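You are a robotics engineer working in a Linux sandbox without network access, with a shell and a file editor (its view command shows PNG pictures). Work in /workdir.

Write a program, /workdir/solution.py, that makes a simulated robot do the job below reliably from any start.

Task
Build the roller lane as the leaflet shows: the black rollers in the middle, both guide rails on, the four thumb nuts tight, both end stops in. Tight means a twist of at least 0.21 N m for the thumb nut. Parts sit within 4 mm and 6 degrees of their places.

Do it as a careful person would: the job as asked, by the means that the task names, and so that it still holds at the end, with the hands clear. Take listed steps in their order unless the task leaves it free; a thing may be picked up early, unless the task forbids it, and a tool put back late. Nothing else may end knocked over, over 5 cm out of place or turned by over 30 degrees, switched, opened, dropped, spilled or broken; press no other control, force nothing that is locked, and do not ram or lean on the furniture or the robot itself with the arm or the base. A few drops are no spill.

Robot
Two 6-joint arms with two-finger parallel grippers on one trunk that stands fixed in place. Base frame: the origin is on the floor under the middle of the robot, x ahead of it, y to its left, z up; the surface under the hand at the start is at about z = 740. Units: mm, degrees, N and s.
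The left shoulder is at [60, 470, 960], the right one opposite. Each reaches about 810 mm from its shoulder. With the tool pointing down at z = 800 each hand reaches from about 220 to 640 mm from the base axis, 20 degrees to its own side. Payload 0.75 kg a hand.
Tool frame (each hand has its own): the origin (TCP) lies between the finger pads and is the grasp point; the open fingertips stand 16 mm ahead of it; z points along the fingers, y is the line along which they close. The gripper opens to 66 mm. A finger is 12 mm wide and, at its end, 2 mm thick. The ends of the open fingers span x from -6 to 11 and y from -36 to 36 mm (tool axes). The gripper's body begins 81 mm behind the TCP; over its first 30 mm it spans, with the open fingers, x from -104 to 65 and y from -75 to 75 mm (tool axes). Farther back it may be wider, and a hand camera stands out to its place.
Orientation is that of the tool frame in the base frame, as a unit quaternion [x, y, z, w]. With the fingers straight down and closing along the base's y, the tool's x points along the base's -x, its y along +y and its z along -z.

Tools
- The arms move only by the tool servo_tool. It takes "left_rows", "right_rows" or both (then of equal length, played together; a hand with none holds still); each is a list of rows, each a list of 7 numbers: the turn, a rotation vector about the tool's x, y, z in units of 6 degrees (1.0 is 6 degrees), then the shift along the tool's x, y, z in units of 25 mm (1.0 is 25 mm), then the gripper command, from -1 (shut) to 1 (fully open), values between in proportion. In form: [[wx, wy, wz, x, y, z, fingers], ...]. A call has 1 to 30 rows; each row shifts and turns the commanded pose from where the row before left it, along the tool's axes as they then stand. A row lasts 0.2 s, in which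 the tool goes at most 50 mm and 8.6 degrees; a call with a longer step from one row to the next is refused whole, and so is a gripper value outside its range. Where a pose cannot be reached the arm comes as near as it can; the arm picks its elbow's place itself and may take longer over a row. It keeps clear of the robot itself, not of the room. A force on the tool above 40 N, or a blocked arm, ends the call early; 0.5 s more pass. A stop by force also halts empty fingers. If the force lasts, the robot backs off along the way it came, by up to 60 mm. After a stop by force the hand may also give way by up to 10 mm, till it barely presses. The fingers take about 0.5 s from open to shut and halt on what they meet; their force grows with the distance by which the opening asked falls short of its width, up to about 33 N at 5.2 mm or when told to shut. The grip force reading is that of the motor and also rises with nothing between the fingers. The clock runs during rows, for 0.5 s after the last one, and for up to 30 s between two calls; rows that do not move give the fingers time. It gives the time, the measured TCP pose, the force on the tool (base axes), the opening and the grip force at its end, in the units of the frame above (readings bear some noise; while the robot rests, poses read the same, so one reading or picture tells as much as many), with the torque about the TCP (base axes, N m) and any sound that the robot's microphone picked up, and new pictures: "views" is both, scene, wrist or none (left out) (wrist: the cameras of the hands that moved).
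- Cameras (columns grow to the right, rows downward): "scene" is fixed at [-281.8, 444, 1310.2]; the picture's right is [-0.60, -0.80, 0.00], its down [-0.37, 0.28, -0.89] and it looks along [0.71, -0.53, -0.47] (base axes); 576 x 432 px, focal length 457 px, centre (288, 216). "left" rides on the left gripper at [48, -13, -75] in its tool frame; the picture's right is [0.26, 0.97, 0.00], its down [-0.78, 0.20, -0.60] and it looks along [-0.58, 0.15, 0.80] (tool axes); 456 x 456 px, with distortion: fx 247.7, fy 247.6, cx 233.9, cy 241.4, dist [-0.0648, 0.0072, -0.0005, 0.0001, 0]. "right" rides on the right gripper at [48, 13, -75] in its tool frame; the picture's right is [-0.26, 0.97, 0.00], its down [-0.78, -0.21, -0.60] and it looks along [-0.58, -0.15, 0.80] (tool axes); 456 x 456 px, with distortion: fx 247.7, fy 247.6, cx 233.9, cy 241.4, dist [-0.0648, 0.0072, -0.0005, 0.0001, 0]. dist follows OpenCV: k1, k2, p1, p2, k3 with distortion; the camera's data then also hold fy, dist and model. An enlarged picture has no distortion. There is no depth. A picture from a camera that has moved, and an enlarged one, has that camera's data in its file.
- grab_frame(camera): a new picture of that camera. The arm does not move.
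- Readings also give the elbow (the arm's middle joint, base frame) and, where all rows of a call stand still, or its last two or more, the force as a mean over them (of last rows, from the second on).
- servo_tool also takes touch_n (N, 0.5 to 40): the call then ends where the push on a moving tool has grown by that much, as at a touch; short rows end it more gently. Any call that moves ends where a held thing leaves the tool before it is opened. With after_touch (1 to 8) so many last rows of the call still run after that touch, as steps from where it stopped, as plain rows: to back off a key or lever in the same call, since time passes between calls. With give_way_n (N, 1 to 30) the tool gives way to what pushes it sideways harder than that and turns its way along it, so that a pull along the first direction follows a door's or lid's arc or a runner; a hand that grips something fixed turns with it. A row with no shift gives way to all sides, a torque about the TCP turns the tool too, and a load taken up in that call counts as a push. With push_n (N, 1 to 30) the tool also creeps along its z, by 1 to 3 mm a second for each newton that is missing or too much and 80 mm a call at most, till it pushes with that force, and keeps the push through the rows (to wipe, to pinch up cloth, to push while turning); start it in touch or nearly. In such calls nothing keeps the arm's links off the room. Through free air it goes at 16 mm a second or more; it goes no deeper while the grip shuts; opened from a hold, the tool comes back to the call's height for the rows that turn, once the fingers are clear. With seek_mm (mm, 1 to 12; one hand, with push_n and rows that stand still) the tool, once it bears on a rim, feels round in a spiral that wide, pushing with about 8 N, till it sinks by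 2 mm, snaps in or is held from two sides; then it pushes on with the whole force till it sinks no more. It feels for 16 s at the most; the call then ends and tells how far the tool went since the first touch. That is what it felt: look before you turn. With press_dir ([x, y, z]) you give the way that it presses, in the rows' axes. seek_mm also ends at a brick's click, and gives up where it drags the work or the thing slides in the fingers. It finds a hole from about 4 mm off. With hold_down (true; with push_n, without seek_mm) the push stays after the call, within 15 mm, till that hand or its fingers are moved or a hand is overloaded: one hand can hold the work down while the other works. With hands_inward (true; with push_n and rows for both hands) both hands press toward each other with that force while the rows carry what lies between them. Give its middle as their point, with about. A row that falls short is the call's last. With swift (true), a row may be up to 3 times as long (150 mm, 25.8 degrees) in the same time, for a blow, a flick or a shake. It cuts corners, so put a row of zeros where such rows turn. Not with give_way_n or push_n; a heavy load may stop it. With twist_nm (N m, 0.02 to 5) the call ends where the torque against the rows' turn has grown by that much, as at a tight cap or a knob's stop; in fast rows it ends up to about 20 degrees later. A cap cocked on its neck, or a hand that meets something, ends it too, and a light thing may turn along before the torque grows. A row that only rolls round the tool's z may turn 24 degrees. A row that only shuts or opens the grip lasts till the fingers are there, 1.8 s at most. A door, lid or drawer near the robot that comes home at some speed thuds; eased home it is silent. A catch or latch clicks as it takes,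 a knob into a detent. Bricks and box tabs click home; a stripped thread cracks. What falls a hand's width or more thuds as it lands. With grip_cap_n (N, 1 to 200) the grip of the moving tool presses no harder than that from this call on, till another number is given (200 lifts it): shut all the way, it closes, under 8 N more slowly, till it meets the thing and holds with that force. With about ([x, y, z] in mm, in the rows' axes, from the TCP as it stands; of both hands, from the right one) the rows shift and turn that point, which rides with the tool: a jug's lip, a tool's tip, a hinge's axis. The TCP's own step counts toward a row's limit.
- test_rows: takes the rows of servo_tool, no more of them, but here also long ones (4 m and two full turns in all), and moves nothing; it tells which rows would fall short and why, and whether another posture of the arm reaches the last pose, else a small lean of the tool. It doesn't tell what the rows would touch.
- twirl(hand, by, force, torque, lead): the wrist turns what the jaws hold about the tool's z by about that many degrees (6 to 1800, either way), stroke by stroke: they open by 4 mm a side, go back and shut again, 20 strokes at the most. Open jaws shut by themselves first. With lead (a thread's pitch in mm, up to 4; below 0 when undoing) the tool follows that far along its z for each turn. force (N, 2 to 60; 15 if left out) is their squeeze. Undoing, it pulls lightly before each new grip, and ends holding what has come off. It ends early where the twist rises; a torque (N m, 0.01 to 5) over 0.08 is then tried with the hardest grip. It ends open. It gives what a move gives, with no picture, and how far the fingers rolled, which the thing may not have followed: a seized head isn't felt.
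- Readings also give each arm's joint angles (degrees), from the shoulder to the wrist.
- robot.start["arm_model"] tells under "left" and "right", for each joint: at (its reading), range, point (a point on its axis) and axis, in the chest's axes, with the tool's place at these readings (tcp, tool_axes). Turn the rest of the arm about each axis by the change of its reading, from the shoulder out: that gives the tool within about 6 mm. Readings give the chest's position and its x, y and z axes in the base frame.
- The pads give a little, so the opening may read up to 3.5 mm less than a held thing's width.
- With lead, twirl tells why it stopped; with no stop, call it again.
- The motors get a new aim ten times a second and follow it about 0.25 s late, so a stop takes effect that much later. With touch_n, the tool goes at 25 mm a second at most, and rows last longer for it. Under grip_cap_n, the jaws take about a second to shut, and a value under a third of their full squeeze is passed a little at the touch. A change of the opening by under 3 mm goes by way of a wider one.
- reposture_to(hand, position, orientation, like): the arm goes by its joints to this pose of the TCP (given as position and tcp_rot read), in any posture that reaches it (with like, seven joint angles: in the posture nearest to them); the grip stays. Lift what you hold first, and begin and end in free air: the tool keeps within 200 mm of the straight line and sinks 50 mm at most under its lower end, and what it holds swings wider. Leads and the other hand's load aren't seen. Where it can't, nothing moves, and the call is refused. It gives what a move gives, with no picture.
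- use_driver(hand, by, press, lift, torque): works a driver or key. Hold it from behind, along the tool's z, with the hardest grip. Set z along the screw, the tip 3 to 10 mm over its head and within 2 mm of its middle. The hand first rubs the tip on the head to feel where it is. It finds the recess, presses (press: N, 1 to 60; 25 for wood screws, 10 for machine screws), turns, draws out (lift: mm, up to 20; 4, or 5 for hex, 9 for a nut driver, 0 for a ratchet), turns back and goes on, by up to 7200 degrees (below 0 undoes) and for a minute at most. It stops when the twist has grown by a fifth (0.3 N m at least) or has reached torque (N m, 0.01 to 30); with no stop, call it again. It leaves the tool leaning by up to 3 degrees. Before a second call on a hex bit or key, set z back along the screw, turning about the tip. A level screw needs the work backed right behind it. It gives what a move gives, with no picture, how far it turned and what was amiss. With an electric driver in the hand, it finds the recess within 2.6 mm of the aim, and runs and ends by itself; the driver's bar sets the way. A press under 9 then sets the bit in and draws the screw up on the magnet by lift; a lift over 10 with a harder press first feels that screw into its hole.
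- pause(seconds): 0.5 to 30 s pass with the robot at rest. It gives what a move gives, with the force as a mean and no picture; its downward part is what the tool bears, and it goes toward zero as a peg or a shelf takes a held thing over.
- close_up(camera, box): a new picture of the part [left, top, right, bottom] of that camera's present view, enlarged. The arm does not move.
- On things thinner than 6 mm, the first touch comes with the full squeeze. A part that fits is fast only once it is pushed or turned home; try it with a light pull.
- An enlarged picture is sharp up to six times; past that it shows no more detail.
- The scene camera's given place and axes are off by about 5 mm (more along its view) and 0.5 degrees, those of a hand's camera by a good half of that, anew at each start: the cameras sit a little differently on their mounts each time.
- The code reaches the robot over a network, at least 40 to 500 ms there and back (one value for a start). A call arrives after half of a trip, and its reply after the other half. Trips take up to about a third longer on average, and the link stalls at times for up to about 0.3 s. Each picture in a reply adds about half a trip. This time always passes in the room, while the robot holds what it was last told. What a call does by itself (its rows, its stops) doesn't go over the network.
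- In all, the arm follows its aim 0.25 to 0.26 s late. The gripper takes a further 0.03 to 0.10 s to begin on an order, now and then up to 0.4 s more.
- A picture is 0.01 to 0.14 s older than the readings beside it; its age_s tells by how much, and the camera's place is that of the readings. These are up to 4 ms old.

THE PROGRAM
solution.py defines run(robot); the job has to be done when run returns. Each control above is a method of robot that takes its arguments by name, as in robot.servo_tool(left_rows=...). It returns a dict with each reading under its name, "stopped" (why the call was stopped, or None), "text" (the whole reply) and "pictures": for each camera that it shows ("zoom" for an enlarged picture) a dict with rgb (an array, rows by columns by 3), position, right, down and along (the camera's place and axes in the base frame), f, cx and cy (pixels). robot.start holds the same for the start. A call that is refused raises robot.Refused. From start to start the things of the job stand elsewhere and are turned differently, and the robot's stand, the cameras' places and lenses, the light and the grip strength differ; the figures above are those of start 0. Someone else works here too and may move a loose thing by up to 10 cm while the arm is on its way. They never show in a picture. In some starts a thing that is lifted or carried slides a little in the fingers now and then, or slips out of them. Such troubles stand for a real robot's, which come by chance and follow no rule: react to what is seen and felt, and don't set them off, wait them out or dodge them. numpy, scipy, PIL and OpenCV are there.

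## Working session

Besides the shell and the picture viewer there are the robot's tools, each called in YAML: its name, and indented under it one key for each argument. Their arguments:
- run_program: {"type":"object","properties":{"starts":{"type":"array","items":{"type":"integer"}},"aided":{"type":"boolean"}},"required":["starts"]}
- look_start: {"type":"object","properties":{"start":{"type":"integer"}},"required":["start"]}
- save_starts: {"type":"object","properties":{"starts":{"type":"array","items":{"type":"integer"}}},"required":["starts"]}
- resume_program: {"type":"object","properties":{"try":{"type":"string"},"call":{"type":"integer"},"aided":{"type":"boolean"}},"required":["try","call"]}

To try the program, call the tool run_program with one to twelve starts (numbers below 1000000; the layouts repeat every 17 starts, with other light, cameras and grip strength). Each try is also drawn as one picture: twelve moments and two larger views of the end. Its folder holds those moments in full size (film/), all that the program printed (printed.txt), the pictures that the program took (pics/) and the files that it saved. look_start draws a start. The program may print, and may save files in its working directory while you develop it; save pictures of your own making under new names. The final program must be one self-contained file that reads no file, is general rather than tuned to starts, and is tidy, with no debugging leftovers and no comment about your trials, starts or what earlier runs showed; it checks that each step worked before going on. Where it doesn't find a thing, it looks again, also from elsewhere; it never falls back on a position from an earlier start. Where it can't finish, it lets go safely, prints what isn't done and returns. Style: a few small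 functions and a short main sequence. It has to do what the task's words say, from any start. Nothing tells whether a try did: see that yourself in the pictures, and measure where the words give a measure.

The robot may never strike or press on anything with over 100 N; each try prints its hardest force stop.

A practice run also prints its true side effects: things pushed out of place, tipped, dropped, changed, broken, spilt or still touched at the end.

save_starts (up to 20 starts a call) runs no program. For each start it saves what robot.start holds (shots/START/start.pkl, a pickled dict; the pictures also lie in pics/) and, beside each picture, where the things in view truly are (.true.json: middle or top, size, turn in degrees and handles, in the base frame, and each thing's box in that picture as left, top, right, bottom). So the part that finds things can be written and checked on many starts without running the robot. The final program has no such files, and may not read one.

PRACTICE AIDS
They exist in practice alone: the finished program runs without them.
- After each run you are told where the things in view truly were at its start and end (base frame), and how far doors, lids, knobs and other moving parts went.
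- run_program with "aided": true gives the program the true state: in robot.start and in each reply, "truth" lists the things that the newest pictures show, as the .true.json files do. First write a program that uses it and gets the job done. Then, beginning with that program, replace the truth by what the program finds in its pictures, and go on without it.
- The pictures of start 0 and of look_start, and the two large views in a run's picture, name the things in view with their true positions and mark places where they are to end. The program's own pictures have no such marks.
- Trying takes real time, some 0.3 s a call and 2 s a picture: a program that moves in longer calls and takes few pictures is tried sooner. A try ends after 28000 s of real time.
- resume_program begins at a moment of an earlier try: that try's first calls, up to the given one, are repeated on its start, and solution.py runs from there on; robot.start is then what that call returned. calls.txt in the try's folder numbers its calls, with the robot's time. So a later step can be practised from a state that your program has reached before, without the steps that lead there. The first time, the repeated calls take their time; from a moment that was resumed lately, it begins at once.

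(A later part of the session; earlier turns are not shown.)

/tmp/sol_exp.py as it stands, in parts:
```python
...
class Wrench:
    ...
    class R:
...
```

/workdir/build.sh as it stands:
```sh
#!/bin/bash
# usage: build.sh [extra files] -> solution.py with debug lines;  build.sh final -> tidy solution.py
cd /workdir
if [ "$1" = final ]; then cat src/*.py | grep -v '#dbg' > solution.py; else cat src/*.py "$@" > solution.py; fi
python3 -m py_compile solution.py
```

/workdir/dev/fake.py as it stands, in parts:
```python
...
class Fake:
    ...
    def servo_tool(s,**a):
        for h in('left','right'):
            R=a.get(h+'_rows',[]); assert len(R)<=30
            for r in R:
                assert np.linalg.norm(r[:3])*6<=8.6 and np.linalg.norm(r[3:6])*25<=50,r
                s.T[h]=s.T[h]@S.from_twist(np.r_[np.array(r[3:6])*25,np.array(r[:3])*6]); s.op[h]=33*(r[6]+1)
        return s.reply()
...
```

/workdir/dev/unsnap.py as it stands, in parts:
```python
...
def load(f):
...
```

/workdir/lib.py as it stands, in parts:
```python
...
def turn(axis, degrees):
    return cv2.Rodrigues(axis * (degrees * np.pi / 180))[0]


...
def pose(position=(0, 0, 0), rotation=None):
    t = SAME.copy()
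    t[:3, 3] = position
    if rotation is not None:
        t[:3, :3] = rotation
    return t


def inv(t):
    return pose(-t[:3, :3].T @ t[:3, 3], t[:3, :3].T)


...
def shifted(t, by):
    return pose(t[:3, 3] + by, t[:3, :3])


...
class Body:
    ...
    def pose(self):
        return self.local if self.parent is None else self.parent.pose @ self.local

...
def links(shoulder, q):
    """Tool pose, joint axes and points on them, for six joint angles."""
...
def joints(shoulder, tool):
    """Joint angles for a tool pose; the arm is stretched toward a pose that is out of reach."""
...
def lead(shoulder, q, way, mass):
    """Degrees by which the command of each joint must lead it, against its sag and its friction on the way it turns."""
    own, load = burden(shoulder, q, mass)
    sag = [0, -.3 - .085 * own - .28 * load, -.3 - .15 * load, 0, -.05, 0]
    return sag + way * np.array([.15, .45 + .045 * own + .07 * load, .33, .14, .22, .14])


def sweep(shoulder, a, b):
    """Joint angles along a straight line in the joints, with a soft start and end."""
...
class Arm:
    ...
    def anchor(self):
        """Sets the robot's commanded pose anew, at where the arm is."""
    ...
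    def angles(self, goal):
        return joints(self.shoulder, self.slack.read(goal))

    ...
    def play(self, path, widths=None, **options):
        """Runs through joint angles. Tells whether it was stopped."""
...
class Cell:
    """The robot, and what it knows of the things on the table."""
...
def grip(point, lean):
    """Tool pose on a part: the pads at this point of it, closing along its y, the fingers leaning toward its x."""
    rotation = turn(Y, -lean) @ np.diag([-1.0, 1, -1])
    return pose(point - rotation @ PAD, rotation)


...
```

View /tmp/m.png

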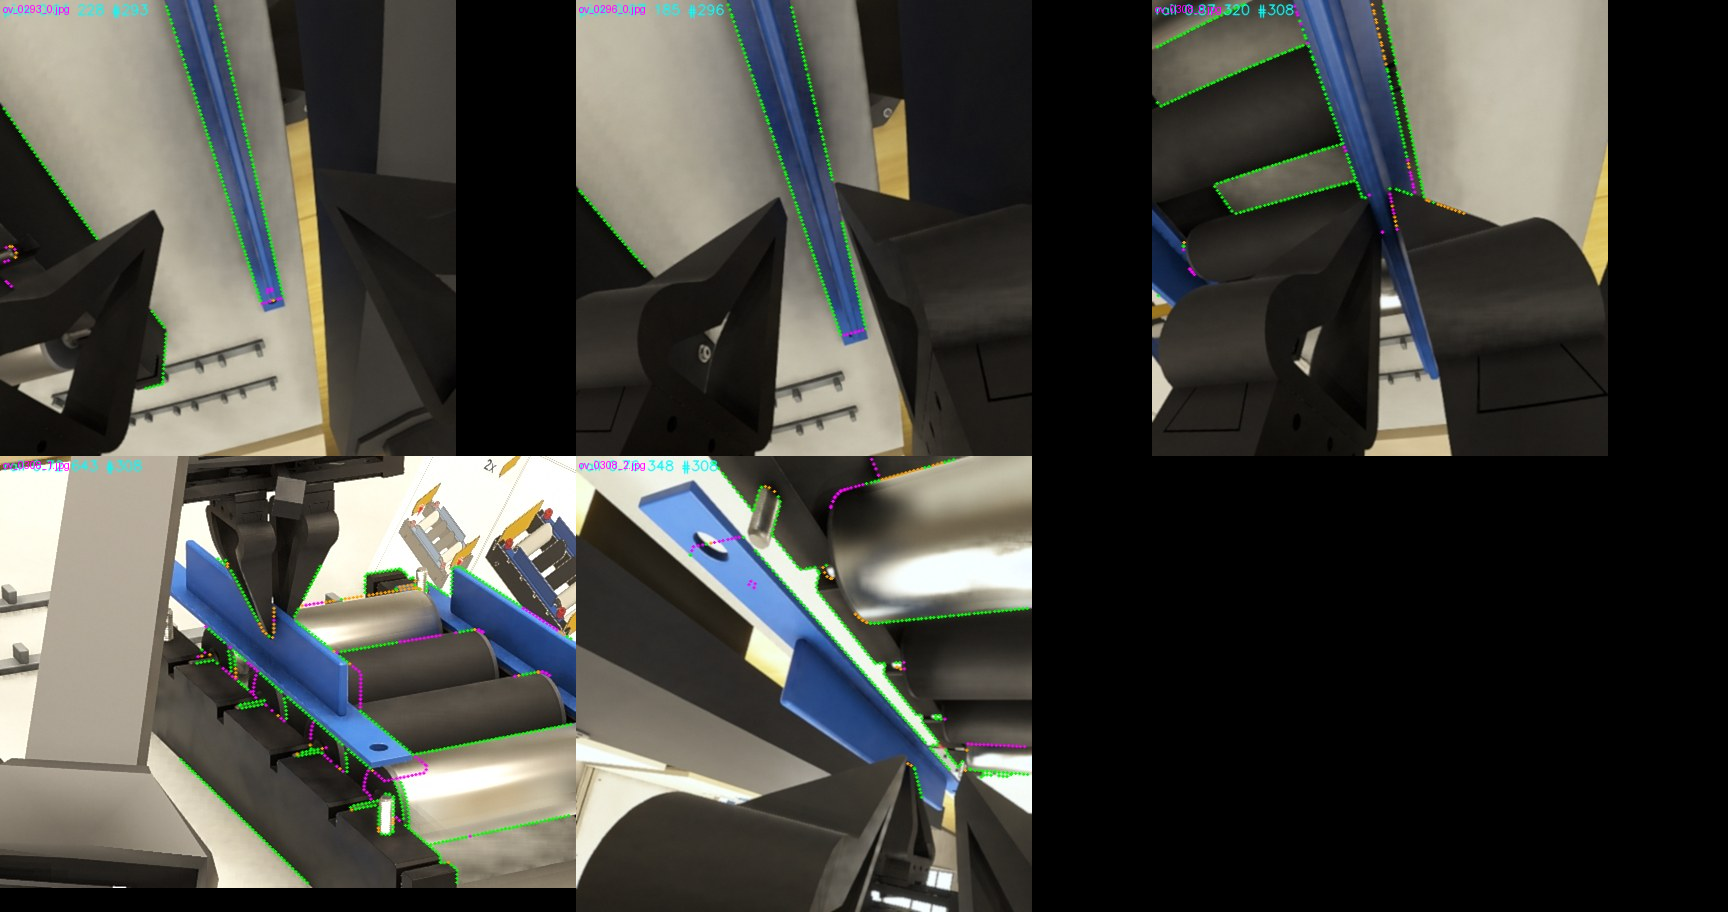

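```bash
cd /workdir && grep -v "TEXT.*stops so far" runs/025_start116/trace.txt | sed -n '128,142p;192,212p' | cut -c1-220;  grep -v "TEXT.*stops so far" runs/025_start116/trace.txt | sed -n '/MOVE .* stop/,$p' | cut -c1-170; python3 - <<'E'
import pickle,numpy as np
np.set_printoptions(precision=1,suppress=True,linewidth=200)
L=pickle.load(open('/workdir/runs/025_start116/log.pkl','rb'))
for l in L:
    if 744<=l['n']<=762 or 258<=l['n']<=264:
        r=l['left']; print(l['n'],l['tool'],r['rows'],r['op'],'c',r['c'],'q',r['q'],'tg',r['target'],r['pose'][:3,3],r['F'])
E
```

```text
   down 4.4 h 7.0 lag 2.7 stalls 0 [ 0.29  0.44  0.29 -0.79]
   down 1.9 h 4.0 lag 2.7 stalls 0 [-0.47  0.4  -0.47 -0.16]
   down -0.6 h 1.5 lag 2.7 stalls 0 [-0.11  0.52 -0.11 -0.09]
   down -3.1 h 0.0 lag 2.7 stalls 0 [-0.54  0.6  -0.54 -0.04]
locate steel [ 0.48 -0.59  0.15 -0.33 -0.12  0.21] [[0.86 189] [0.91 186] [0.93 72]]
PLACED steel roller 4 [1.04 -0.67 0.24] [err [ 0.48 -0.09  0.65] true [  0. 112.  54.] 90.00 90]
travel left 10 0.00 [ 0.14 -0.11 -0.46 -0.54  0.4   0.69]
travel right 17 0.00 [ 0.04  0.01 -0.3   0.26  0.14 -0.21]
REVIEW steel roller 1 [[0.43 -0.58 0.31] [0.90 134]]
REVIEW black roller 2 [[4.53 -0.47 0.11] [0.81 125]]
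REVIEW black roller 3 [[3.98 -0.03 0.34] [0.83 111]]
REVIEW steel roller 4 [[0.67 -0.41 0.17] [0.89 124]]
TROUBLE a steel has left its place call 191
travel left 6 0.00 [-0.12 -0.23 -0.42  0.26  0.55 -0.09]
travel right 9 0.00 [-0.04 -0.39  0.32  0.18 -0.48 -0.1 ]
   down 0.6 h 2.9 lag 0.2 stalls 0 [-1.34  0.42 -1.44  0.42]
   down -1.9 h 0.9 lag 0.2 stalls 0 [-1.16  0.36 -1.13  0.36]
locate rail [-1.14 -1.12 -0.31 -0.01 -0.18  0.11] [[0.85 84] [0.76 116] [0.86 101]]
PLACED far guide rail [1.82 -0.83 0.18] [err [ 0.11 -0.2  -0.31] true [91. -1. 78.] -90.00 0]
MOVE left rail [232.55  -5.6  739.67] -> near guide rail [-90.   0.  60.] cost 1.71 grip 2.50 0.00 tilt 0.00 call 254
travel right 23 0.00 [ 0.25 -0.22 -0.3   0.02  0.1  -0.05]
travel left 37 0.00 [-0.17  0.07 -0.7   0.44  0.58 -0.37]
sight rail [ 0.57 -0.45  0.73  0.08 -0.51 -0.12] [1.00 154] [err [0.4  0.71 0.39] true [-223. -104.   18.] -93.00 0]
   REACH 262 servo_tool [left hand out of reach, approached as far as the arm can: row 5 (row 5: the arm would meet the robot's body; short by 6.0 mm and 0.0 degrees)]
   TEXT 262 [left hand out of reach, approached as far as the arm can: row 5 (row 5: the arm would meet the robot's body; short by 6.0 mm and 0.0 degrees)]
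TROUBLE the left hand was stopped call 264
MOVE left rail [233.03  -5.05 740.39] -> near guide rail [-90.   0.  60.] cost 1.58 grip 2.50 0.00 tilt 0.00 call 264
travel left 3 0.00 [ 0.11 -0.12  0.52 -0.02 -0.58  0.15]
sight rail [ 0.3   0.1   0.33  0.04 -0.1   0.  ] [1.00 158] [err [0.33 0.99 0.73] true [-223. -104.   18.] -93.00 0]
   REACH 268 servo_tool [left hand out of reach, approached as far as the arm can: row 5 (row 5: the arm would meet the robot's body; short by 7.0 mm and 0.0 degrees)]
   TEXT 268 [left hand out of reach, approached as far as the arm can: row 5 (row 5: the arm would meet the robot's body; short by 7.0 mm and 0.0 degrees)]
TROUBLE the left hand was stopped call 270
MOVE left rail [232.95  -4.74 740.73] -> near guide rail [-90.   0.  60.] cost 1.89 grip -27.50 0.00 tilt 0.00 call 270
travel left 4 0.00 [ 0.05  0.17 -0.52 -0.05  0.28 -0.2 ]
sight rail [-0.09 -0.08  0.29  0.03 -0.13  0.03] [1.00 161] [err [0.41 0.85 1.02] true [-223. -104.   18.] -93.00 0]
sight rail [-0.36  0.15 -0.47 -0.03  0.07 -0.05] [1.00 172] [err [0.23 0.53 0.54] true [-223. -104.   18.] -93.00 0]
MOVE right stop [ 462.73 -241.81  745.  ] -> hand [-130.63  -98.09   99.  ] cost 1.99 grip -33.86 36.00 tilt 0.00 call 835
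travel left 11 0.00 [ 2.5  -0.8   0.6  -0.48  0.09  2.71]
travel right 20 0.00 [-0.03  0.07 -0.05 -0.2  -0.11  0.32]
sight stop [-0.12 -0.23 -0.06 -0.04  0.08 -0.07] [0.85 73] [err [ 0.2  -0.06  0.44] true [   7. -340.   46.] 0.00 0]
sight stop [-0.31 -0.11  0.04 -0.06  0.03  0.09] [0.87 87] [err [ 0.27 -0.35  0.48] true [   7. -340.   46.] 0.00 0]
gripped stop [-0.68 -0.84 -0.6   0.14 -0.19 -0.32] 3.50
travel right 22 0.00 [ 0.12  0.   -0.19 -0.48 -0.05  0.49]
MOVE left stop [325.86   0.62 839.91] -> left end stop [  0.  190.   12.5] cost 0.26 grip 35.00 -15.00 tilt 0.00 call 851
travel left 20 0.00 [ 0.77 -2.59  3.6  -0.41 -1.1   1.22]
locate stop [-0.86 -0.05  0.23  0.2  -0.32 -0.05] [[0.98 96] [0.80 132] [0.64 95]]
locate stop [-0.27  0.19 -0.29 -0.02  0.17  0.03] [[0.99 116] [0.82 130] [0.62 95]]
gripped stop [-0.33 -0.37  0.35  0.6   1.6   0.36] 2.90
travel right 19 0.00 [-0.02  0.21 -0.53 -0.17  0.15 -0.12]
travel left 28 0.00 [ 1.29 -1.65  2.54  0.35 -1.2   1.  ]
travel right 24 0.00 [-0.23  0.01  0.53  0.42 -0.13 -0.45]
locate stop [-0.21 -0.68  0.1  -0.16 -0.    0.24] [[1.00 95] [0.75 246] [0.94 114]]
in hand [err [-0.45  0.56  0.95] true [ -2. 202. 114.] -90.00 0]
TROUBLE the stop does not go in call 880
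MOVE left stop [452.72 295.42 852.78] -> left end stop [  0.  190.   12.5] cost 0.00 grip 35.49 -16.66 tilt 0.00 call 881
travel right 24 0.00 [ 0.16  0.14 -0.2   0.06 -0.32 -0.14]
travel left 4 0.00 [ 1.3  -1.79  2.46 -0.04 -1.23  1.45]
travel right 24 0.00 [-0.17  0.02  0.35  0.27 -0.14 -0.26]
locate stop [-0.22 -0.19  0.03 -0.01  0.02  0.04] [[0.99 96] [0.84 221] [0.95 103]]
in hand [err [-0.1   0.42  0.86] true [ -2. 201. 116.] -90.00 1]
   down 56.8 h 58.1 lag 0.5 stalls 0 [ 3.83 -5.17  3.83 -5.47]
   down 53.7 h 55.8 lag 1.4 stalls 0 [ 0.26 -0.31  0.3  -0.26]
   down 51.2 h 54.2 lag 2.1 stalls 0 [ 0.37 -1.27  0.4  -1.12]
   down 48.7 h 51.7 lag 3.0 stalls 0 [ 0.06 -0.66  0.1  -0.55]
   down 46.2 h 49.9 lag 3.0 stalls 0 [-0.14 -0.05 -0.11  0.04]
   down 43.7 h 48.1 lag 3.0 stalls 0 [-1.04  0.25 -1.    0.31]
   down 41.2 h 44.9 lag 3.0 stalls 0 [-0.65  0.1  -0.61 -0.21]
   down 38.7 h 42.1 lag 3.0 stalls 0 [-0.05 -0.07 -0.01 -0.44]
   down 36.2 h 39.8 lag 3.0 stalls 0 [ 0.67 -0.5   0.71 -0.81]
   down 33.7 h 37.1 lag 3.0 stalls 0 [ 0.97 -0.18  1.01 -0.53]
   down 31.2 h 34.8 lag 3.0 stalls 0 [ 0.86 -0.06  0.91 -0.45]
   down 28.7 h 33.1 lag 3.0 stalls 0 [ 1.44 -0.55  1.46 -0.94]
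   down 26.2 h 30.5 lag 3.0 stalls 0 [ 1.13 -0.24  1.16 -0.67]
   down 23.7 h 27.9 lag 3.0 stalls 0 [ 1.93 -0.78  1.94 -0.84]
   down 21.2 h 25.2 lag 3.0 stalls 0 [ 0.9  -0.42  0.92 -0.91]
   down 18.7 h 23.7 lag 3.0 stalls 0 [ 1.19 -0.41  1.21 -0.91]
   down 16.2 h 21.3 lag 3.0 stalls 0 [0.29 0.73 0.31 0.13]
   down 13.7 h 18.9 lag 3.0 stalls 0 [ 0.28  0.55  0.3  -0.09]
   down 11.2 h 16.1 lag 3.0 stalls 0 [0.68 0.87 0.7  0.18]
   down 8.7 h 13.9 lag 3.0 stalls 0 [0.68 0.87 0.72 0.45]
   down 6.2 h 11.7 lag 3.0 stalls 0 [0.67 0.47 0.7  0.34]
   down 3.7 h 10.0 lag 3.0 stalls 0 [-0.03  0.57  0.02  0.4 ]
   down 1.2 h 4.6 lag 3.0 stalls 0 [ 1.84 -0.52  1.86 -0.66]
   down -1.3 h 3.8 lag 3.0 stalls 0 [ 2.05 -0.95  2.05 -1.04]
   down -3.8 h 2.3 lag 3.0 stalls 0 [ 1.24 -0.76  1.25 -0.85]
   down -6.3 h 1.1 lag 3.0 stalls 0 [ 0.53 -0.52  0.55 -0.71]
   down -8.8 h 1.0 lag 3.0 stalls 0 [ 0.32 -0.12  0.33 -0.6 ]
locate stop [ 1.52  0.84  6.73  0.42 -4.64  1.51] [[0.37 122] [0.38 202] [0.17 88]]
  hunted [ 2.61 -2.27 10.73 -5.06 -6.18  0.22] [[0.93 136] [0.81 201] [0.50 88]]
  hunted [ 2.6  -2.28 10.71 -5.07 -6.14  0.18] [[0.95 135] [0.83 202] [0.47 87]]
  hunted [ 2.59 -2.23 10.74 -5.04 -6.16  0.2 ] [[0.93 137] [0.83 202] [0.47 87]]
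PLACED left end stop [0.95 18.05 7.98] [err [0.11 0.3  0.24] true [ -2. 191.  64.] -90.00 8]
locate stop [ 0.13 -0.2   0.84 -0.31  0.1   0.02] [[0.88 129] [0.81 204] [0.96 85]]
PLACED left end stop [0.98 18.77 8.11] [err [0.21 0.41 0.09] true [ -2. 191.  65.] -90.00 8]
locate stop [ 0.07 -0.3   0.67 -0.23  0.12  0.08] [[0.91 129] [0.80 209] [0.96 89]]
PLACED left end stop [1.21 19.29 8.17] [err [ 0.29  0.34 -0.22] true [ -2. 191.  66.] -90.00 8]
TROUBLE the stop does not sit right call 932
MOVE left stop [458.38 285.54 764.7 ] -> left end stop [  0.  190.   12.5] cost 0.24 grip -27.50 0.00 tilt 0.00 call 934
travel right 24 0.00 [-0.3   0.05  0.08  0.02 -0.42 -0.26]
travel left 6 0.00 [ 1.84 -1.29  1.2  -0.64 -0.02  2.28]
denied stop [458.35 284.25 764.82] 0.21 136
sight stop [-0.02 -1.29 -0.    0.3  -0.05 -1.09] [0.21 136] [err [-2.77 -0.17 11.92] true [  1. 190.  54.] -90.00 0]
TROUBLE things are not where they were call 939
travel left 9 0.00 [ 2.1  -2.58  1.85 -0.54 -0.1   2.47]
travel right 18 0.00 [-0.18  0.22  0.05 -0.05 -0.47 -0.07]
   candidate stop 0 [456.32 287.91 752.39] [0.78 65]
   candidate stop 0 [481.8  459.78 742.2 ] [0.11 36]
   know stop [  0.44 189.93  12.26] [0.15 0.39 0.52] [err [-0.28 -0.17 -0.24] true [  1. 190.  54.] -90.00 0]
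MOVE right stop [ 518.73 -241.81  745.  ] -> right end stop [   0.  -190.    12.5] cost 0.11 grip 5.00 -15.00 tilt 0.00 call 945
travel left 8 0.00 [ 2.47 -1.02  0.85 -0.19  0.11  2.41]
travel right 10 0.00 [-0.13 -0.04  0.12  0.03 -0.2  -0.15]
sight stop [-0.25 -0.22 -0.36 -0.14  0.25 -0.06] [1.00 111] [err [ 0.12 -0.07  0.14] true [  63. -340.   46.] 0.00 0]
sight stop [-0.41  0.14 -0.19 -0.05  0.07 -0.01] [0.95 130] [err [-0.06 -0.42 -0.05] true [  63. -340.   46.] 0.00 0]
gripped stop [-0.16 -0.08  0.37 -0.19 -0.01 -0.07] 3.20
travel right 22 0.00 [ 0.05  0.23 -0.31 -0.24 -0.17  0.33]
travel left 19 0.00 [ 0.85 -2.15  3.08 -1.3  -0.9   1.91]
locate stop [ 0.23  0.42 -0.23  0.32 -0.69 -0.01] [[0.99 88] [0.68 241] [0.97 181]]
in hand [err [ 0.33 -0.19  0.05] true [   1. -189.  114.] 90.00 1]
   down 57.0 h 58.8 lag 0.1 stalls 0 [-0.78 -1.47 -0.78 -1.54]
   down 53.6 h 54.8 lag 1.8 stalls 0 [-0.1  -0.26 -0.1  -0.75]
   down 51.1 h 51.7 lag 1.2 stalls 0 [-0.13 -0.09 -0.13 -0.29]
   down 48.6 h 49.0 lag 0.6 stalls 0 [-0.04  0.25 -0.05  0.58]
   down 46.1 h 46.9 lag 0.6 stalls 0 [ 0.04 -0.19  0.04  0.44]
   down 43.6 h 43.6 lag 0.6 stalls 0 [-0.98  0.33 -0.99  0.01]
   down 41.1 h 41.4 lag 0.6 stalls 0 [0.19 0.68 0.19 0.65]
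   down 38.6 h 37.1 lag 0.6 stalls 0 [0.76 1.46 0.75 1.06]
   down 36.1 h 34.0 lag 0.6 stalls 0 [1.24 2.22 1.23 1.49]
   down 33.6 h 32.8 lag 0.6 stalls 0 [-0.32  0.36 -0.32  0.44]
   down 31.1 h 30.7 lag 0.6 stalls 0 [-0.32  0.93 -0.32  0.28]
   down 28.6 h 27.4 lag 0.6 stalls 0 [0.77 0.61 0.77 0.78]
   down 26.1 h 25.1 lag 0.6 stalls 0 [0.54 0.26 0.54 0.77]
   down 23.6 h 23.6 lag 0.6 stalls 0 [-0.66  0.01 -0.66 -0.1 ]
   down 21.1 h 21.5 lag 0.6 stalls 0 [-0.68  0.03 -0.68 -0.1 ]
   down 18.6 h 19.1 lag 0.6 stalls 0 [-0.7  -0.41 -0.7  -0.23]
   down 16.1 h 16.2 lag 0.6 stalls 0 [-0.83 -0.4  -0.83 -0.2 ]
   down 13.6 h 12.8 lag 0.6 stalls 0 [-1.06 -0.32 -1.06  0.14]
   down 11.1 h 10.7 lag 0.6 stalls 0 [-1.37 -0.2  -1.37  0.24]
   down 8.6 h 7.8 lag 0.6 stalls 0 [-1.21 -0.51 -1.21 -0.04]
   down 6.1 h 5.1 lag 0.6 stalls 0 [-0.82  0.74 -0.82  0.52]
   down 3.6 h 3.4 lag 0.6 stalls 0 [-1.35  0.08 -1.35 -0.39]
   down 1.1 h 1.4 lag 0.6 stalls 0 [-0.67 -0.46 -0.67 -0.62]
   down -1.4 h 0.5 lag 0.6 stalls 0 [-1.07 -0.6  -1.07 -0.46]
locate stop [-0.89 -0.59  0.59  0.12 -0.05 -0.02] [[0.49 106] [0.61 109] [0.93 166]]
PLACED right end stop [1.14 -0.34 0.13] [err [-0.07 -0.33  0.59] true [   1. -189.   54.] 90.00 0]
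travel left 14 0.00 [ 1.28 -2.41  2.05 -0.69 -0.47  1.77]
travel right 23 0.00 [-0.06  0.05  0.29  0.14 -0.59 -0.24]
REVIEW left end stop [[0.80 -0.89 0.25] [0.95 60]]
REVIEW right end stop [[1.48 -0.11 0.30] [0.97 89]]
travel left 11 0.00 [ 2.62 -0.69  0.82 -0.49 -0.61  2.72]
travel right 15 0.00 [ 0.    0.09 -0.01 -0.15 -0.44  0.23]
END calls 1005 cpu 168.81 MB 275
259 servo_tool 30 65.9 c [-68.6  40.4  71.6  -4.6  70.7  29.9] q [-66.4  38.6  67.2  -4.3  76.5  19.2] tg [-68.5  40.8  71.6  -4.4  71.   29.7] [262.5  -8.4 880.9] [  4.7 -12.   -1.5]
260 servo_tool 7 65.9 c [-68.6  40.4  71.6  -4.6  70.7  29.9] q [-68.7  40.9  70.9  -4.   71.6  29.4] tg [-68.5  40.8  71.6  -4.4  71.   29.7] [242.8  -9.8 842.4] [ 0.9 -2.2  3.1]
262 servo_tool 5 22.3 c [-69.1  43.5  73.1  -4.7  66.5  30. ] q [-68.9  43.1  72.8  -4.5  67.6  30.1] tg [-69.   43.9  73.1  -4.6  66.8  29.9] [239.   -9.1 813.3] [ 1.2 -1.9  3.4]
263 reposture_to 0 22.3 c [-68.9  43.1  72.8  -4.5  67.6  30.1] q [-69.   43.   72.9  -4.5  67.5  30. ] tg [-68.9  43.1  72.8  -4.5  67.6  30.1] [238.6  -9.  813.2] [ 1.4 -5.4  0.1]
264 reposture_to 0 22.3 c [-68.9  41.5  72.5  -4.5  67.5  30.1] q [-69.   43.   72.9  -4.5  67.5  29.9] tg [-68.9  43.1  72.8  -4.5  67.6  30.1] [238.7  -9.  813.2] [ 0.9 -4.1 -0.6]
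748 servo_tool 0 38.8 c [-48.4   5.5 123.4  35.4  42.7 -83.5] q [-46.9   5.7 124.7  35.   42.4 -81.7] tg [-48.6   7.4 124.   35.5  42.5 -83.6] [369.1 262.6 878.1] [ 2. -2. -4.]
749 servo_tool 3 39.9 c [-48.4   9.3 124.9  37.6  39.8 -86.3] q [-47.    7.9 125.8  37.   39.9 -84.5] tg [-48.6   9.6 124.9  37.4  40.  -86.2] [367.9 263.5 861.5] [ 1.  -1.6  3.7]
752 servo_tool 14 39.9 c [-37.2  14.4 112.2   2.3  52.9 -34.8] q [-35.9  13.3 113.7   2.3  53.  -33.7] tg [-37.4  14.6 112.8   2.4  52.7 -34.9] [370.  258.2 860.5] [-5.2  3.6  0.4]
753 servo_tool 4 38.8 c [-37.2  17.  114.    2.3  48.6 -34.8] q [-35.8  15.  114.1   2.2  50.7 -33.5] tg [-37.4  17.3 114.    2.4  48.9 -34.9] [371.9 257.2 847.9] [-5.2  3.3 26.7]
754 servo_tool 1 40.7 c [-38.4  17.7 115.    2.1  46.1 -35.6] q [-36.   14.3 115.3   2.6  49.  -33.6] tg [-37.4  17.3 114.    2.4  48.9 -34.9] [371.4 257.9 848. ] [-3.5  4.9  2. ]
755 reposture_to 0 37.5 c [-36.   14.3 115.3   2.6  49.  -33.6] q [-35.9  14.3 115.2   2.4  49.1 -33.5] tg [-36.   14.3 115.3   2.6  49.  -33.6] [371.4 257.5 848.2] [ 0.9 -0.4 -0.9]
756 reposture_to 0 37.5 c [-36.   13.1 115.    2.6  49.  -33.6] q [-35.9  14.3 115.2   2.4  49.1 -33.5] tg [-36.   14.3 115.3   2.6  49.  -33.6] [371.4 257.5 848.2] [ 1.4 -0.4 -0.4]
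757 servo_tool 21 0.0 c [-38.5  15.  114.4   3.   48.5  94. ] q [-39.   15.  114.2   2.5  48.8  93.5] tg [-38.4  17.1 114.4   2.8  48.8  93.8] [365.7 239.  848. ] [ 1.1 -4.4 14.1]
758 servo_tool 2 11.8 c [-39.   13.8 113.9   2.5  48.7  93.5] q [-39.   15.  114.2   2.6  48.4  93.7] tg [-39.   15.  114.2   2.5  48.8  93.5] [367.1 238.4 848.2] [ 3.7 -3.   1.5]
759 servo_tool 6 12.1 c [-38.8   8.7 111.6   2.6  54.7  93.8] q [-39.   10.8 112.1   2.6  55.1  93.9] tg [-39.   10.8 112.3   2.6  54.5  93.7] [365.1 240.1 883.8] [-0.5  0.5 -5.1]
760 servo_tool 5 40.1 c [-38.8  13.6 114.2   2.6  49.3  93.8] q [-38.8  13.3 114.3   2.8  49.6  93.6] tg [-39.   13.8 114.1   2.6  49.6  93.7] [366.5 240.6 858.2] [ 1.1 -0.8  4.1]
```

```bash
cd /workdir && cat > dev/an_drift.py <<'E'
import pickle,numpy as np,sys
sys.path.insert(0,'/workdir'); import lib as S
np.set_printoptions(precision=1,suppress=True,linewidth=200)
for run in sys.argv[1:]:
    L=pickle.load(open(f'/workdir/runs/{run}/log.pkl','rb'))
    for side in ('left','right'):
        out=[]
        for l in L:
            r=l[side]
            if l['tool']=='servo_tool' and r['rows']>=8 and r['op']>60:
                e=r['c']-S.lead(r['shoulder'],r['q'],r['way'],0)
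                a,b=S.links(r['shoulder'],r['q'])[0],S.links(r['shoulder'],e)[0]
                out.append((l['n'],*(a[:3,3]-b[:3,3]),*np.degrees(S.cv2.Rodrigues(a[:3,:3]@b[:3,:3].T)[0][:,0])))
        out=np.array(out); print(run,side)
        for k in range(0,1200,100):
            m=(out[:,0]>=k)&(out[:,0]<k+100)
            if m.any(): print('  ',k,m.sum(),np.median(out[m,1:],axis=0),end=' |')
        print()
E
python3 dev/an_drift.py 025_start116 025_start107 025_start104 025_start103 025_start112
```

```text
025_start116 left
   0 7 [ 0.9 -0.6  0.6  0.  -0.2  0.1] |   100 5 [ 0.5 -0.   2.2 -0.   0.1 -0.2] |   200 3 [ 0.7 -0.2  1.4 -0.1 -0.2  0.1] |   500 1 [ 0.8 -1.7  3.3  0.   0.1  0.1] |   700 1 [ 2.5 11.6  3.6  0.2  0.1  0.2] |   800 1 [-2.  13.2  1.9 -0.2 -0.  -0.2] |   900 4 [-2.8 12.4  1.  -0.3  0.  -0.2] |   1000 1 [-1.  11.5 -0.8 -0.5 -0.3  0. ] |
025_start116 right
   0 8 [ 0.1 -0.6  0.3 -0.1  0.1  0.1] |   100 6 [-0.   0.6  1.1  0.  -0.2  0.1] |   200 4 [ 0.4 -0.1  0.3 -0.1 -0.1  0.1] |   300 2 [ 0.5 -0.1  0.4  0.1 -0.1  0.1] |   400 1 [ 1.5  1.2  2.4  0.3 -0.  -0.3] |   500 1 [ 2.  10.9  5.5 -0.9 -1.  -5.5] |   600 1 [-4.2  3.2  4.4  0.  -0.4 -0.1] |   800 1 [ 0.5 -0.7 -0.7 -0.2  0.1 -0.2] |   900 1 [ 0.6 -0.8 -0.3  0.1 -0.   0.1] |
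025_start107 left
   0 9 [ 0.4  0.3  0.8  0.2 -0.1  0. ] |   100 4 [ 0.2  0.1 -0.1  0.2  0.   0.1] |   200 6 [-0.4  1.1  1.   0.2  0.3 -0.1] |   300 5 [-1.9  1.6  0.   0.1  0.3 -0. ] |   400 2 [-0.9  2.  -0.2  0.1  0.2 -0. ] |   500 1 [-2.1  2.9 -0.2  0.5  0.1  0.1] |   600 1 [-1.1  1.6  0.5  0.3 -0.  -0.1] |   1000 1 [ 0.8 -1.6 -1.8  0.2  0.  -0.3] |
025_start107 right
   0 7 [-0.1  0.2  0.  -0.  -0.2 -0. ] |   100 4 [ 0.5 -0.1 -0.5 -0.2 -0.   0. ] |   200 6 [-0.2 -0.   0.3  0.2 -0.  -0. ] |   300 1 [ 1.6  0.3  1.4 -0.1 -0.3  0.1] |   400 1 [ 0.9 -3.4  1.9 -0.3 -0.9  0.2] |   500 1 [-7.2  3.4  3.1 -0.2 -0.7  0. ] |   700 1 [-7.4  3.4  2.2 -0.3 -0.8  0.1] |   1000 1 [-0.3 -0.9 -0.3 -0.3  0.3  0.1] |   1100 1 [-0.4 -0.4  0.7  0.  -0.   0.1] |
025_start104 left
   0 9 [ 1.   0.7  0.1  0.  -0.  -0. ] |   100 4 [ 1.9  0.4  0.6  0.2 -0.  -0.1] |   200 6 [ 2.6 -0.2  0.9  0.2 -0.2 -0.1] |   300 4 [ 3.  -0.4 -0.3  0.3  0.1  0. ] |   400 2 [ 2.3  0.7 -0.5  0.3 -0.1  0.1] |   500 1 [ 2.   1.1  0.1 -0.  -0.1  0.1] |   600 1 [  5.8  34.8 -14.6   9.1  19.2 -11.8] |   800 1 [ 5.   8.1 -2.8  0.4  0.5  0.1] |
025_start104 right
   0 5 [ 0.5 -0.4  0.5 -0.1 -0.1 -0. ] |   100 4 [-0.3  0.5  0.2 -0.1 -0.2 -0.1] |   200 4 [-0.8  1.2  0.9 -0.1 -0.2  0. ] |   300 1 [ 1.4  0.9  2.3 -0.2 -0.5  0. ] |   400 1 [ 2.   1.4  0.8 -0.2 -0.6  0.1] |   500 1 [-2.6  5.7  4.2  0.4 -0.7  0. ] |   700 1 [-4.6  4.   2.5 -0.2 -0.3  0.3] |   800 1 [-5.9  5.2  3.9 -0.4 -0.5  0.4] |   900 1 [-6.9  4.6  3.9  0.1 -0.4  0.4] |
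025_start103 left
   0 9 [ 0.   0.5 -0.1  0.  -0.   0. ] |   100 3 [ 0.   0.5 -0.5  0.1 -0.1 -0.2] |   200 5 [ 1.7  2.   1.  -0.2 -0.2  0.1] |   300 5 [ 0.8  2.7  0.6 -0.  -0.1 -0.2] |   400 1 [ 0.9  3.6  1.2  0.   0.  -0.1] |   500 1 [ 1.5  4.  -0.4 -0.3 -0.1 -0.2] |   600 2 [ 2.3  3.9  1.6  0.6  0.5 -0.8] |   800 3 [ 4.3  2.1  2.7 -0.3  0.1 -0.3] |   1000 1 [ 0.2  1.7  0.6 -0.1 -0.  -0. ] |
025_start103 right
   0 6 [ 1.4 -0.4  1.1 -0.  -0.1  0. ] |   100 3 [-0.4 -1.6 -0.9 -0.4 -0.1 -0. ] |   200 4 [ 1.8 -1.4  0.9 -0.2 -0.2  0.1] |   300 2 [ 3.  -1.7  1.6 -0.2 -0.3  0.3] |   400 1 [ 3.1 -3.   3.9 -0.7 -0.3  0.3] |   500 1 [-6.5  3.7  2.4 -0.  -0.2  0.2] |   700 1 [-7.3  3.9  1.9  0.2 -0.2  0.4] |   1000 2 [-0.8  0.4  0.  -0.1  0.   0.2] |
025_start112 left
   0 7 [ 0.   0.5  0.5  0.   0.  -0.1] |   100 2 [ 0.9  1.1  0.4  0.1 -0.4 -0.1] |   200 7 [-0.   0.6  0.9 -0.   0.  -0.1] |   300 1 [ 0.2 -0.2  1.5 -0.  -0.  -0. ] |   600 1 [ 1.4 -0.6  0.6 -0.4 -0.1 -0.2] |   800 2 [-4.4  1.6  1.   0.1 -0.  -0.2] |   900 1 [-9.7 12.8  0.9  0.5  0.1 -0.7] |
025_start112 right
   0 8 [ 0.1 -0.7 -0.1 -0.2 -0.2 -0. ] |   100 5 [-0.1 -0.6  0.4 -0.2 -0.1  0.1] |   200 9 [ 0.2 -0.6 -0.4 -0.1  0.   0. ] |   300 5 [ 0.2 -0.8 -0.9 -0.  -0.1  0.3] |   500 1 [ 0.4 -0.9  3.3 -0.1 -0.3 -0.1] |   700 1 [10.  -4.4  5.6 -0.  -0.5 -0.3] |   900 1 [10.  -6.1  5.4 -0.5 -0.5 -0.2] |   1000 1 [ 9.9 19.1  5.8  1.4 -4.7 11. ] |
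```

```bash
cd /workdir && sed -n '5,9p;400,402p' runs/025_start104/calls.txt | cut -c1-600; ls runs/025_start104/pics | head -3; python3 - <<'E'
import pickle
d=pickle.load(open('/workdir/runs/025_start104/start.pkl','rb'))
print({k:v for k,v in d.items() if k.startswith('left')})
E
```

```text
5 10.3 s test_rows
6 13.0 s servo_tool
7 13.2 s grab_frame
8 14.4 s test_rows
9 19.4 s servo_tool
400 685.7 s servo_tool
401 690.7 s servo_tool
402 695.9 s servo_tool
000_left.json
000_left.png
000_right.json
{'left_position': [338.7, 103.4, 1016.0], 'left_tcp_rot': [0.001, 1.0, 0.006, -0.003], 'left_wrist_force': [0.8, 0.6, -0.3], 'left_ft_torque': [0.0, -0.01, 0.0], 'left_opening': 66.1, 'left_finger_force': 0.1, 'left_joint angles': [52.8, 21.1, 0.0, 69.4, 0.0, 90.3, 52.6], 'left_elbow': [159.2, 341.2, 1217.3]}
```

```bash
cd /workdir && cat > solution.py <<'E'
import numpy as np
from scipy.spatial.transform import Rotation as R
np.set_printoptions(precision=2,suppress=True)
def T(r):
    t=np.eye(4); t[:3,3]=r['left_position']; t[:3,:3]=R.from_quat(r['left_tcp_rot']).as_matrix(); return t
def tw(t): return np.r_[t[:3,3],np.degrees(R.from_matrix(t[:3,:3]).as_rotvec())]
def run(robot):
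    def settle():
        return T(robot.servo_tool(left_rows=[[0,0,.5,.4,.4,-.4,1],[0,0,-.5,0,0,0,1],[0,0,0,0,0,0,1]][1:2]*0+[[0,0,0,.4,.4,-.4,1],[0,0,0,-.4,-.4,.4,1],[0,0,.5,0,0,0,1],[0,0,-.5,0,0,0,1]]))
    a=settle()
    for name,row,back,calls in (('shift .004',[0,0,0,0,.004,0,1],[0,0,0,0,-.12,0,1],4),('shift .104',[0,0,0,0,.104,0,1],None,4),('shift .1004',[0,0,0,0,.1004,0,1],None,14),
                          ('turn .004',[0,0,.004,0,0,0,1],[0,0,-.12,0,0,0,1],4),('turn .104',[0,0,.104,0,0,0,1],None,4),('turn .1004',[0,0,.1004,0,0,0,1],None,14)):
        for _ in range(calls):
            if back: robot.servo_tool(left_rows=[row]*30)
            else: robot.servo_tool(left_rows=[row,[-round(v,1) for v in row[:6]]+[1]]*15)
        b=settle(); print(name,'expected',(np.array(row[:6])-(0 if back else np.round(row[:6],1)))[[3,4,5,0,1,2]]*[25,25,25,6,6,6]*calls*(30 if back else 15),'got',tw(np.linalg.inv(a)@b)); a=b
    # a row with turn and shift, and its inverse
    for v in ([0,0,1.25,.3,0,0],[.8,0,.9,.2,.2,0]):
        Rm=R.from_rotvec(np.radians(np.array(v[:3])*6)).as_matrix(); inv=list(-np.array(v[:3]))+list(-Rm.T@np.array(v[3:]))
        for _ in range(3): robot.servo_tool(left_rows=([v+[1]]*5+[inv+[1]]*5)*3)
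        b=settle(); print('loop',v,tw(np.linalg.inv(a)@b)); a=b
E

```

```text
(no output)
```

run_program:
  starts: [0]
  aided: true

```text
start 0: the program ran to its end; ended at 344 s after 59 calls; force stops 0; side effects: none; picture: runs/026_start0/film.png
truly, at the start (base frame, mm): short steel roller middle [328.0, 285.0, 771.0], turned -180.0 degrees; short rubber roller middle [484.0, 285.0, 771.0], turned -180.0 degrees; short rubber roller middle [562.0, 285.0, 771.0], turned -180.0 degrees; short steel roller middle [406.0, 285.0, 771.0], turned -180.0 degrees; guide rail middle [264.0, -154.0, 758.0], turned -90.0 degrees; guide rail middle [347.0, -10.0, 758.0], turned -93.0 degrees; end stop middle [502.0, -390.0, 786.0], turned 0.0 degrees; end stop middle [558.0, -390.0, 786.0], turned 0.0 degrees; thumb nut middle [350.0, -248.0, 749.0], turned 61.0 degrees; thumb nut middle [345.0, -313.0, 755.0], turned -93.0 degrees; thumb nut middle [347.0, -362.0, 755.0], turned -176.0 degrees; thumb nut middle [289.0, -458.0, 749.0], turned -155.0 degrees
truly, at the end (base frame, mm): short steel roller middle [328.0, 285.0, 771.0], turned -180.0 degrees; short rubber roller middle [484.0, 285.0, 771.0], turned -180.0 degrees; short rubber roller middle [562.0, 285.0, 771.0], turned -180.0 degrees; short steel roller middle [406.0, 285.0, 771.0], turned -180.0 degrees; guide rail middle [264.0, -154.0, 758.0], turned -90.0 degrees; guide rail middle [347.0, -10.0, 758.0], turned -93.0 degrees; end stop middle [502.0, -390.0, 786.0], turned 0.0 degrees; end stop middle [558.0, -390.0, 786.0], turned 0.0 degrees; thumb nut middle [350.0, -248.0, 749.0], turned 61.0 degrees; thumb nut middle [345.0, -313.0, 755.0], turned -93.0 degrees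; thumb nut middle [347.0, -362.0, 755.0], turned -176.0 degrees; thumb nut middle [289.0, -458.0, 749.0], turned -155.0 degrees
shift .004 expected [ 0. 12.  0.  0.  0.  0.] got [ 1.54 12.8  -1.46  0.23 -0.12  0.12]
shift .104 expected [0. 6. 0. 0. 0. 0.] got [-0.5   7.22 -1.46  0.    0.   -0.34]
shift .1004 expected [0.  2.1 0.  0.  0.  0. ] got [-1.11 -0.8   0.99 -0.11 -0.11 -0.12]
turn .004 expected [0.   0.   0.   0.   0.   2.88] got [ 0.49 -0.51  0.9   0.11  0.1   2.52]
turn .104 expected [0.   0.   0.   0.   0.   1.44] got [ 0.2   1.71 -2.29 -0.01 -0.23  0.92]
turn .1004 expected [0.  0.  0.  0.  0.  0.5] got [ 0.38 -1.65  3.49 -0.11  0.23  0.12]
loop [0, 0, 1.25, 0.3, 0, 0] [ 0.59  0.99 -3.39  0.34 -0.13  0.23]
loop [0.8, 0, 0.9, 0.2, 0.2, 0] [ 2.06  2.26  1.22 -0.45  0.25 -0.12]
```

```bash
cd /workdir && cat > dev/an_drift2.py <<'E'
import pickle,numpy as np,sys
sys.path.insert(0,'/workdir'); import lib as S
np.set_printoptions(precision=1,suppress=True,linewidth=200)
run,side,a0,a1=sys.argv[1:5]
L=pickle.load(open(f'/workdir/runs/{run}/log.pkl','rb'))
for l in L:
    r=l[side]
    if int(a0)<=l['n']<=int(a1) and r['rows']>=int(sys.argv[5]) and r['op']>35:
        e=r['c']-S.lead(r['shoulder'],r['q'],r['way'],0)
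        a,b=S.links(r['shoulder'],r['q'])[0],S.links(r['shoulder'],e)[0]
        print(l['n'],r['rows'],r['op'],a[:3,3]-b[:3,3],np.degrees(S.cv2.Rodrigues(a[:3,:3]@b[:3,:3].T)[0][:,0]),r['q'])
E
python3 dev/an_drift2.py 025_start116 left 560 760 4
```

```text
572 17 65.8 [ 0.8 -1.7  3.3] [0.  0.1 0.1] [-66.6  36.9  83.8  -4.1  35.9  15.3]
574 5 40.0 [ 0.5 -1.4  3.6] [0.  0.2 0. ] [-66.6  40.8  84.4  -5.   31.3  16.5]
577 5 40.0 [0.9 0.2 1.6] [ 0.1 -0.  -0.1] [-66.5  43.8  85.2  -5.6  27.8  17.4]
598 6 38.5 [-0.7 -0.2  1.1] [-0.   0.2  0.1] [-30.5  26.5  93.3  21.1  40.  -40.2]
607 20 39.9 [-0.5  0.4  2.9] [-0.1  0.   0. ] [-25.8  40.8  67.    2.4  72.3   6.7]
608 4 39.9 [ 0.1 -0.2  4.5] [-0.2 -0.2  0.2] [-25.8  42.3  68.4   2.4  69.2   6.6]
611 21 39.6 [-0.3  0.5  3.6] [ 0.   0.2 -0. ] [-25.8  42.8  68.4   2.4  69.2   6.9]
613 21 40.3 [-0.3  1.8  3.4] [ 0.1  0.2 -0.3] [-25.7  42.7  68.7   2.4  68.8   7.2]
615 21 39.8 [0.4 1.7 2.7] [-0.   0.2 -0. ] [-25.7  43.   68.5   2.3  68.6   6.8]
617 21 39.6 [1.1 2.6 3.7] [ 0.2  0.2 -0.1] [-25.8  43.1  68.2   2.6  69.    6.8]
619 21 40.5 [1.4 3.4 3.7] [0.1 0.1 0. ] [-25.7  43.   68.5   2.5  68.7   6.7]
621 21 39.7 [1.6 4.7 3.6] [ 0.4  0.1 -0.1] [-25.7  43.   68.6   2.7  68.7   6.8]
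624 21 39.9 [1.2 5.  3.9] [ 0.3 -0.1  0.1] [-25.8  42.8  69.    2.6  68.3   6.6]
626 21 40.4 [1.7 5.1 4. ] [ 0.2  0.1 -0.3] [-25.8  43.   68.7   2.4  68.4   7.2]
628 21 39.8 [1.4 6.2 4.3] [ 0.2  0.1 -0.3] [-25.7  42.9  68.9   2.4  68.3   7. ]
630 21 39.7 [1.8 6.3 3.2] [0. 0. 0.] [-25.7  43.   69.1   2.3  67.7   6.7]
632 21 40.2 [1.8 7.6 4. ] [ 0.3 -0.1  0.1] [-25.8  42.9  69.2   2.6  67.9   6.6]
634 21 39.4 [2.1 7.4 4.8] [ 0.2 -0.   0.1] [-25.8  43.   69.    2.4  67.9   6.7]
636 21 39.8 [1.4 9.  3.9] [ 0.2  0.1 -0.2] [-25.7  42.9  69.5   2.4  67.6   7.1]
638 21 40.3 [2.3 8.7 4.2] [ 0.1  0.1 -0.1] [-25.7  43.1  69.1   2.3  67.7   7. ]
640 21 40.6 [2.1 9.8 3.9] [ 0.3  0.  -0.3] [-25.8  43.1  69.4   2.5  67.5   7. ]
642 21 39.8 [ 2.2 10.5  4.5] [ 0.2  0.2 -0. ] [-25.7  43.1  69.2   2.4  67.7   6.7]
643 22 39.8 [ 1.5 10.5  1. ] [0.4 0.1 0.1] [-26.2  43.2  69.8   2.7  67.1  49.2]
646 9 39.5 [ 1.9 11.2  5.1] [0.2 0.3 0.2] [-26.   42.9  69.2   2.4  68.1  49.4]
649 9 39.8 [ 2.4 10.8  4.4] [ 0.2  0.2 -0.1] [-26.1  43.1  69.2   2.4  67.7  49.7]
651 9 40.9 [ 1.9 11.5  4.9] [0.2 0.3 0.2] [-26.   43.   69.4   2.4  67.7  49.4]
652 4 40.9 [ 1.8 10.4  3.4] [0.2 0.  0.2] [-26.3  43.   69.8   2.7  67.   56.4]
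658 9 40.9 [ 1.8 11.5  4.5] [ 0.2  0.4 -0. ] [-26.1  43.1  69.4   2.4  67.6  49.6]
665 9 40.6 [ 2.1 11.2  5.2] [-0.   0.2  0.4] [-26.1  43.   69.4   2.4  67.4  49.2]
672 9 39.3 [ 1.9 12.1  4.8] [0.1 0.1 0.1] [-26.1  42.9  69.8   2.6  67.2  49.5]
673 4 39.3 [ 1.9 10.7  3.5] [-0.   0.2  0.2] [-26.2  41.5  68.2   2.5  70.2  49.3]
677 14 39.3 [2.8 9.3 4.9] [-0.1 -0.1 -0. ] [ -6.9 -12.  118.1   2.3  73.8   3.7]
692 23 39.3 [ 1.7 11.9  4. ] [ 0.3 -0.1  0.1] [-48.7  11.8 120.5 -47.4  35.7  92.2]
711 12 65.4 [ 2.5 11.6  3.6] [0.2 0.1 0.2] [-62.6  45.7  67.  -23.9  69.3  99.3]
713 5 39.5 [ 3.5 10.1  5. ] [-0.  -0.2  0.1] [-62.8  49.   67.9 -24.4  65.  101.3]
718 5 39.5 [ 3.2 10.4  5. ] [-0.1 -0.  -0. ] [-63.6  52.2  67.5 -25.2  60.6 102.2]
743 7 38.8 [ 2.2 10.9  3.9] [0.1 0.2 0.1] [-47.    5.9 125.   35.   42.3 -81.6]
752 14 39.9 [1.7 9.9 4.7] [-0.2 -0.   0.3] [-35.9  13.3 113.7   2.3  53.  -33.7]
753 4 38.8 [ 3.7  9.2 14.2] [-0.3 -0.2  0.4] [-35.8  15.  114.1   2.2  50.7 -33.5]
760 5 40.1 [0.7 1.1 2.5] [-0.1 -0.4  0.1] [-38.8  13.3 114.3   2.8  49.6  93.6]
```

```bash
cd /workdir && cat > dev/x_drift.py <<'E'

def run(robot):
    cell=Cell(robot); arm=cell.left; arm.anchor()
    home=pose([450,250,900]); hold=grip([0,0,14.5],35)
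    P=lambda a,h=0: shifted(home,h*Z)@pose(rotation=turn(Z,a))@hold
    arm.play(sweep(arm.shoulder,arm.target,arm.angles(P(0))))
    def off(tag):
        e=joints(arm.shoulder,arm.command)-lead(arm.shoulder,arm.q,arm.way,0)
        a,b=arm.read,links(arm.shoulder,e)[0]; print(tag,a[:3,3]-b[:3,3],np.degrees(cv2.Rodrigues(a[:3,:3]@b[:3,:3].T)[0][:,0]))
    path=[arm.angles(P(a)) for a in np.linspace(0,-130,19)]
    def cycle(w,trim=0):
        arm.trim=arm.trim+trim
        arm.play(path[:1]*3+path[1:],w); arm.play(path[-1:]*3+path[-2::-1],40)
    cycle(40); off('start')
    for k in range(12): cycle(40)
    off('12 open cycles')
    for k in range(12): cycle(0)
    off('12 shut cycles')
    for k in range(12): cycle(0,np.array([.08,0,0,0,0,0]))
    off('12 shut cycles with trim .08 deg')
    for k in range(12):
        arm.trim=arm.trim+np.array([.08,0,0,0,0,0]); arm.play(path[:1]*3,0); arm.play(path[:1]*3,40)
    cycle(40); off('12 shuts with trim')
    for k in range(12):
        arm.trim=arm.trim+np.array([-.08,0,0,0,0,0]); arm.play(path[:1]*3,40)
    cycle(40); off('12 trims')
E
./build.sh dev/tools.py dev/x_drift.py
```

```text
(no output)
```

run_program:
  starts: [0]
  aided: true

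```text
start 0: the program ran to its end; ended at 439 s after 116 calls; force stops 0; side effects: none; picture: runs/027_start0/film.png
truly, at the start (base frame, mm): short steel roller middle [328.0, 285.0, 771.0], turned -180.0 degrees; short rubber roller middle [484.0, 285.0, 771.0], turned -180.0 degrees; short rubber roller middle [562.0, 285.0, 771.0], turned -180.0 degrees; short steel roller middle [406.0, 285.0, 771.0], turned -180.0 degrees; guide rail middle [264.0, -154.0, 758.0], turned -90.0 degrees; guide rail middle [347.0, -10.0, 758.0], turned -93.0 degrees; end stop middle [502.0, -390.0, 786.0], turned 0.0 degrees; end stop middle [558.0, -390.0, 786.0], turned 0.0 degrees; thumb nut middle [350.0, -248.0, 749.0], turned 61.0 degrees; thumb nut middle [345.0, -313.0, 755.0], turned -93.0 degrees; thumb nut middle [347.0, -362.0, 755.0], turned -176.0 degrees; thumb nut middle [289.0, -458.0, 749.0], turned -155.0 degrees
truly, at the end (base frame, mm): short steel roller middle [328.0, 285.0, 771.0], turned -180.0 degrees; short rubber roller middle [484.0, 285.0, 771.0], turned -180.0 degrees; short rubber roller middle [562.0, 285.0, 771.0], turned -180.0 degrees; short steel roller middle [406.0, 285.0, 771.0], turned -180.0 degrees; guide rail middle [264.0, -154.0, 758.0], turned -90.0 degrees; guide rail middle [347.0, -10.0, 758.0], turned -93.0 degrees; end stop middle [502.0, -390.0, 786.0], turned 0.0 degrees; end stop middle [558.0, -390.0, 786.0], turned 0.0 degrees; thumb nut middle [350.0, -248.0, 749.0], turned 61.0 degrees; thumb nut middle [345.0, -313.0, 755.0], turned -93.0 degrees; thumb nut middle [347.0, -362.0, 755.0], turned -176.0 degrees; thumb nut middle [289.0, -458.0, 749.0], turned -155.0 degrees; leaflet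 middle [783.0, 60.0, 873.0], turned -76.0 degrees
start [0.19 0.4  0.47] [-0.03 -0.02  0.11]
12 open cycles [-0.71  2.1   0.95] [-0.07 -0.02 -0.14]
12 shut cycles [-2.61  3.7   0.44] [ 0.29  0.45 -0.15]
12 shut cycles with trim .08 deg [-3.04  3.5   1.83] [ 0.3   0.57 -0.38]
12 shuts with trim [-2.36  2.43  3.55] [ 0.74  0.68 -0.48]
12 trims [-4.15  4.5   2.52] [ 0.69  0.82 -0.5 ]
```

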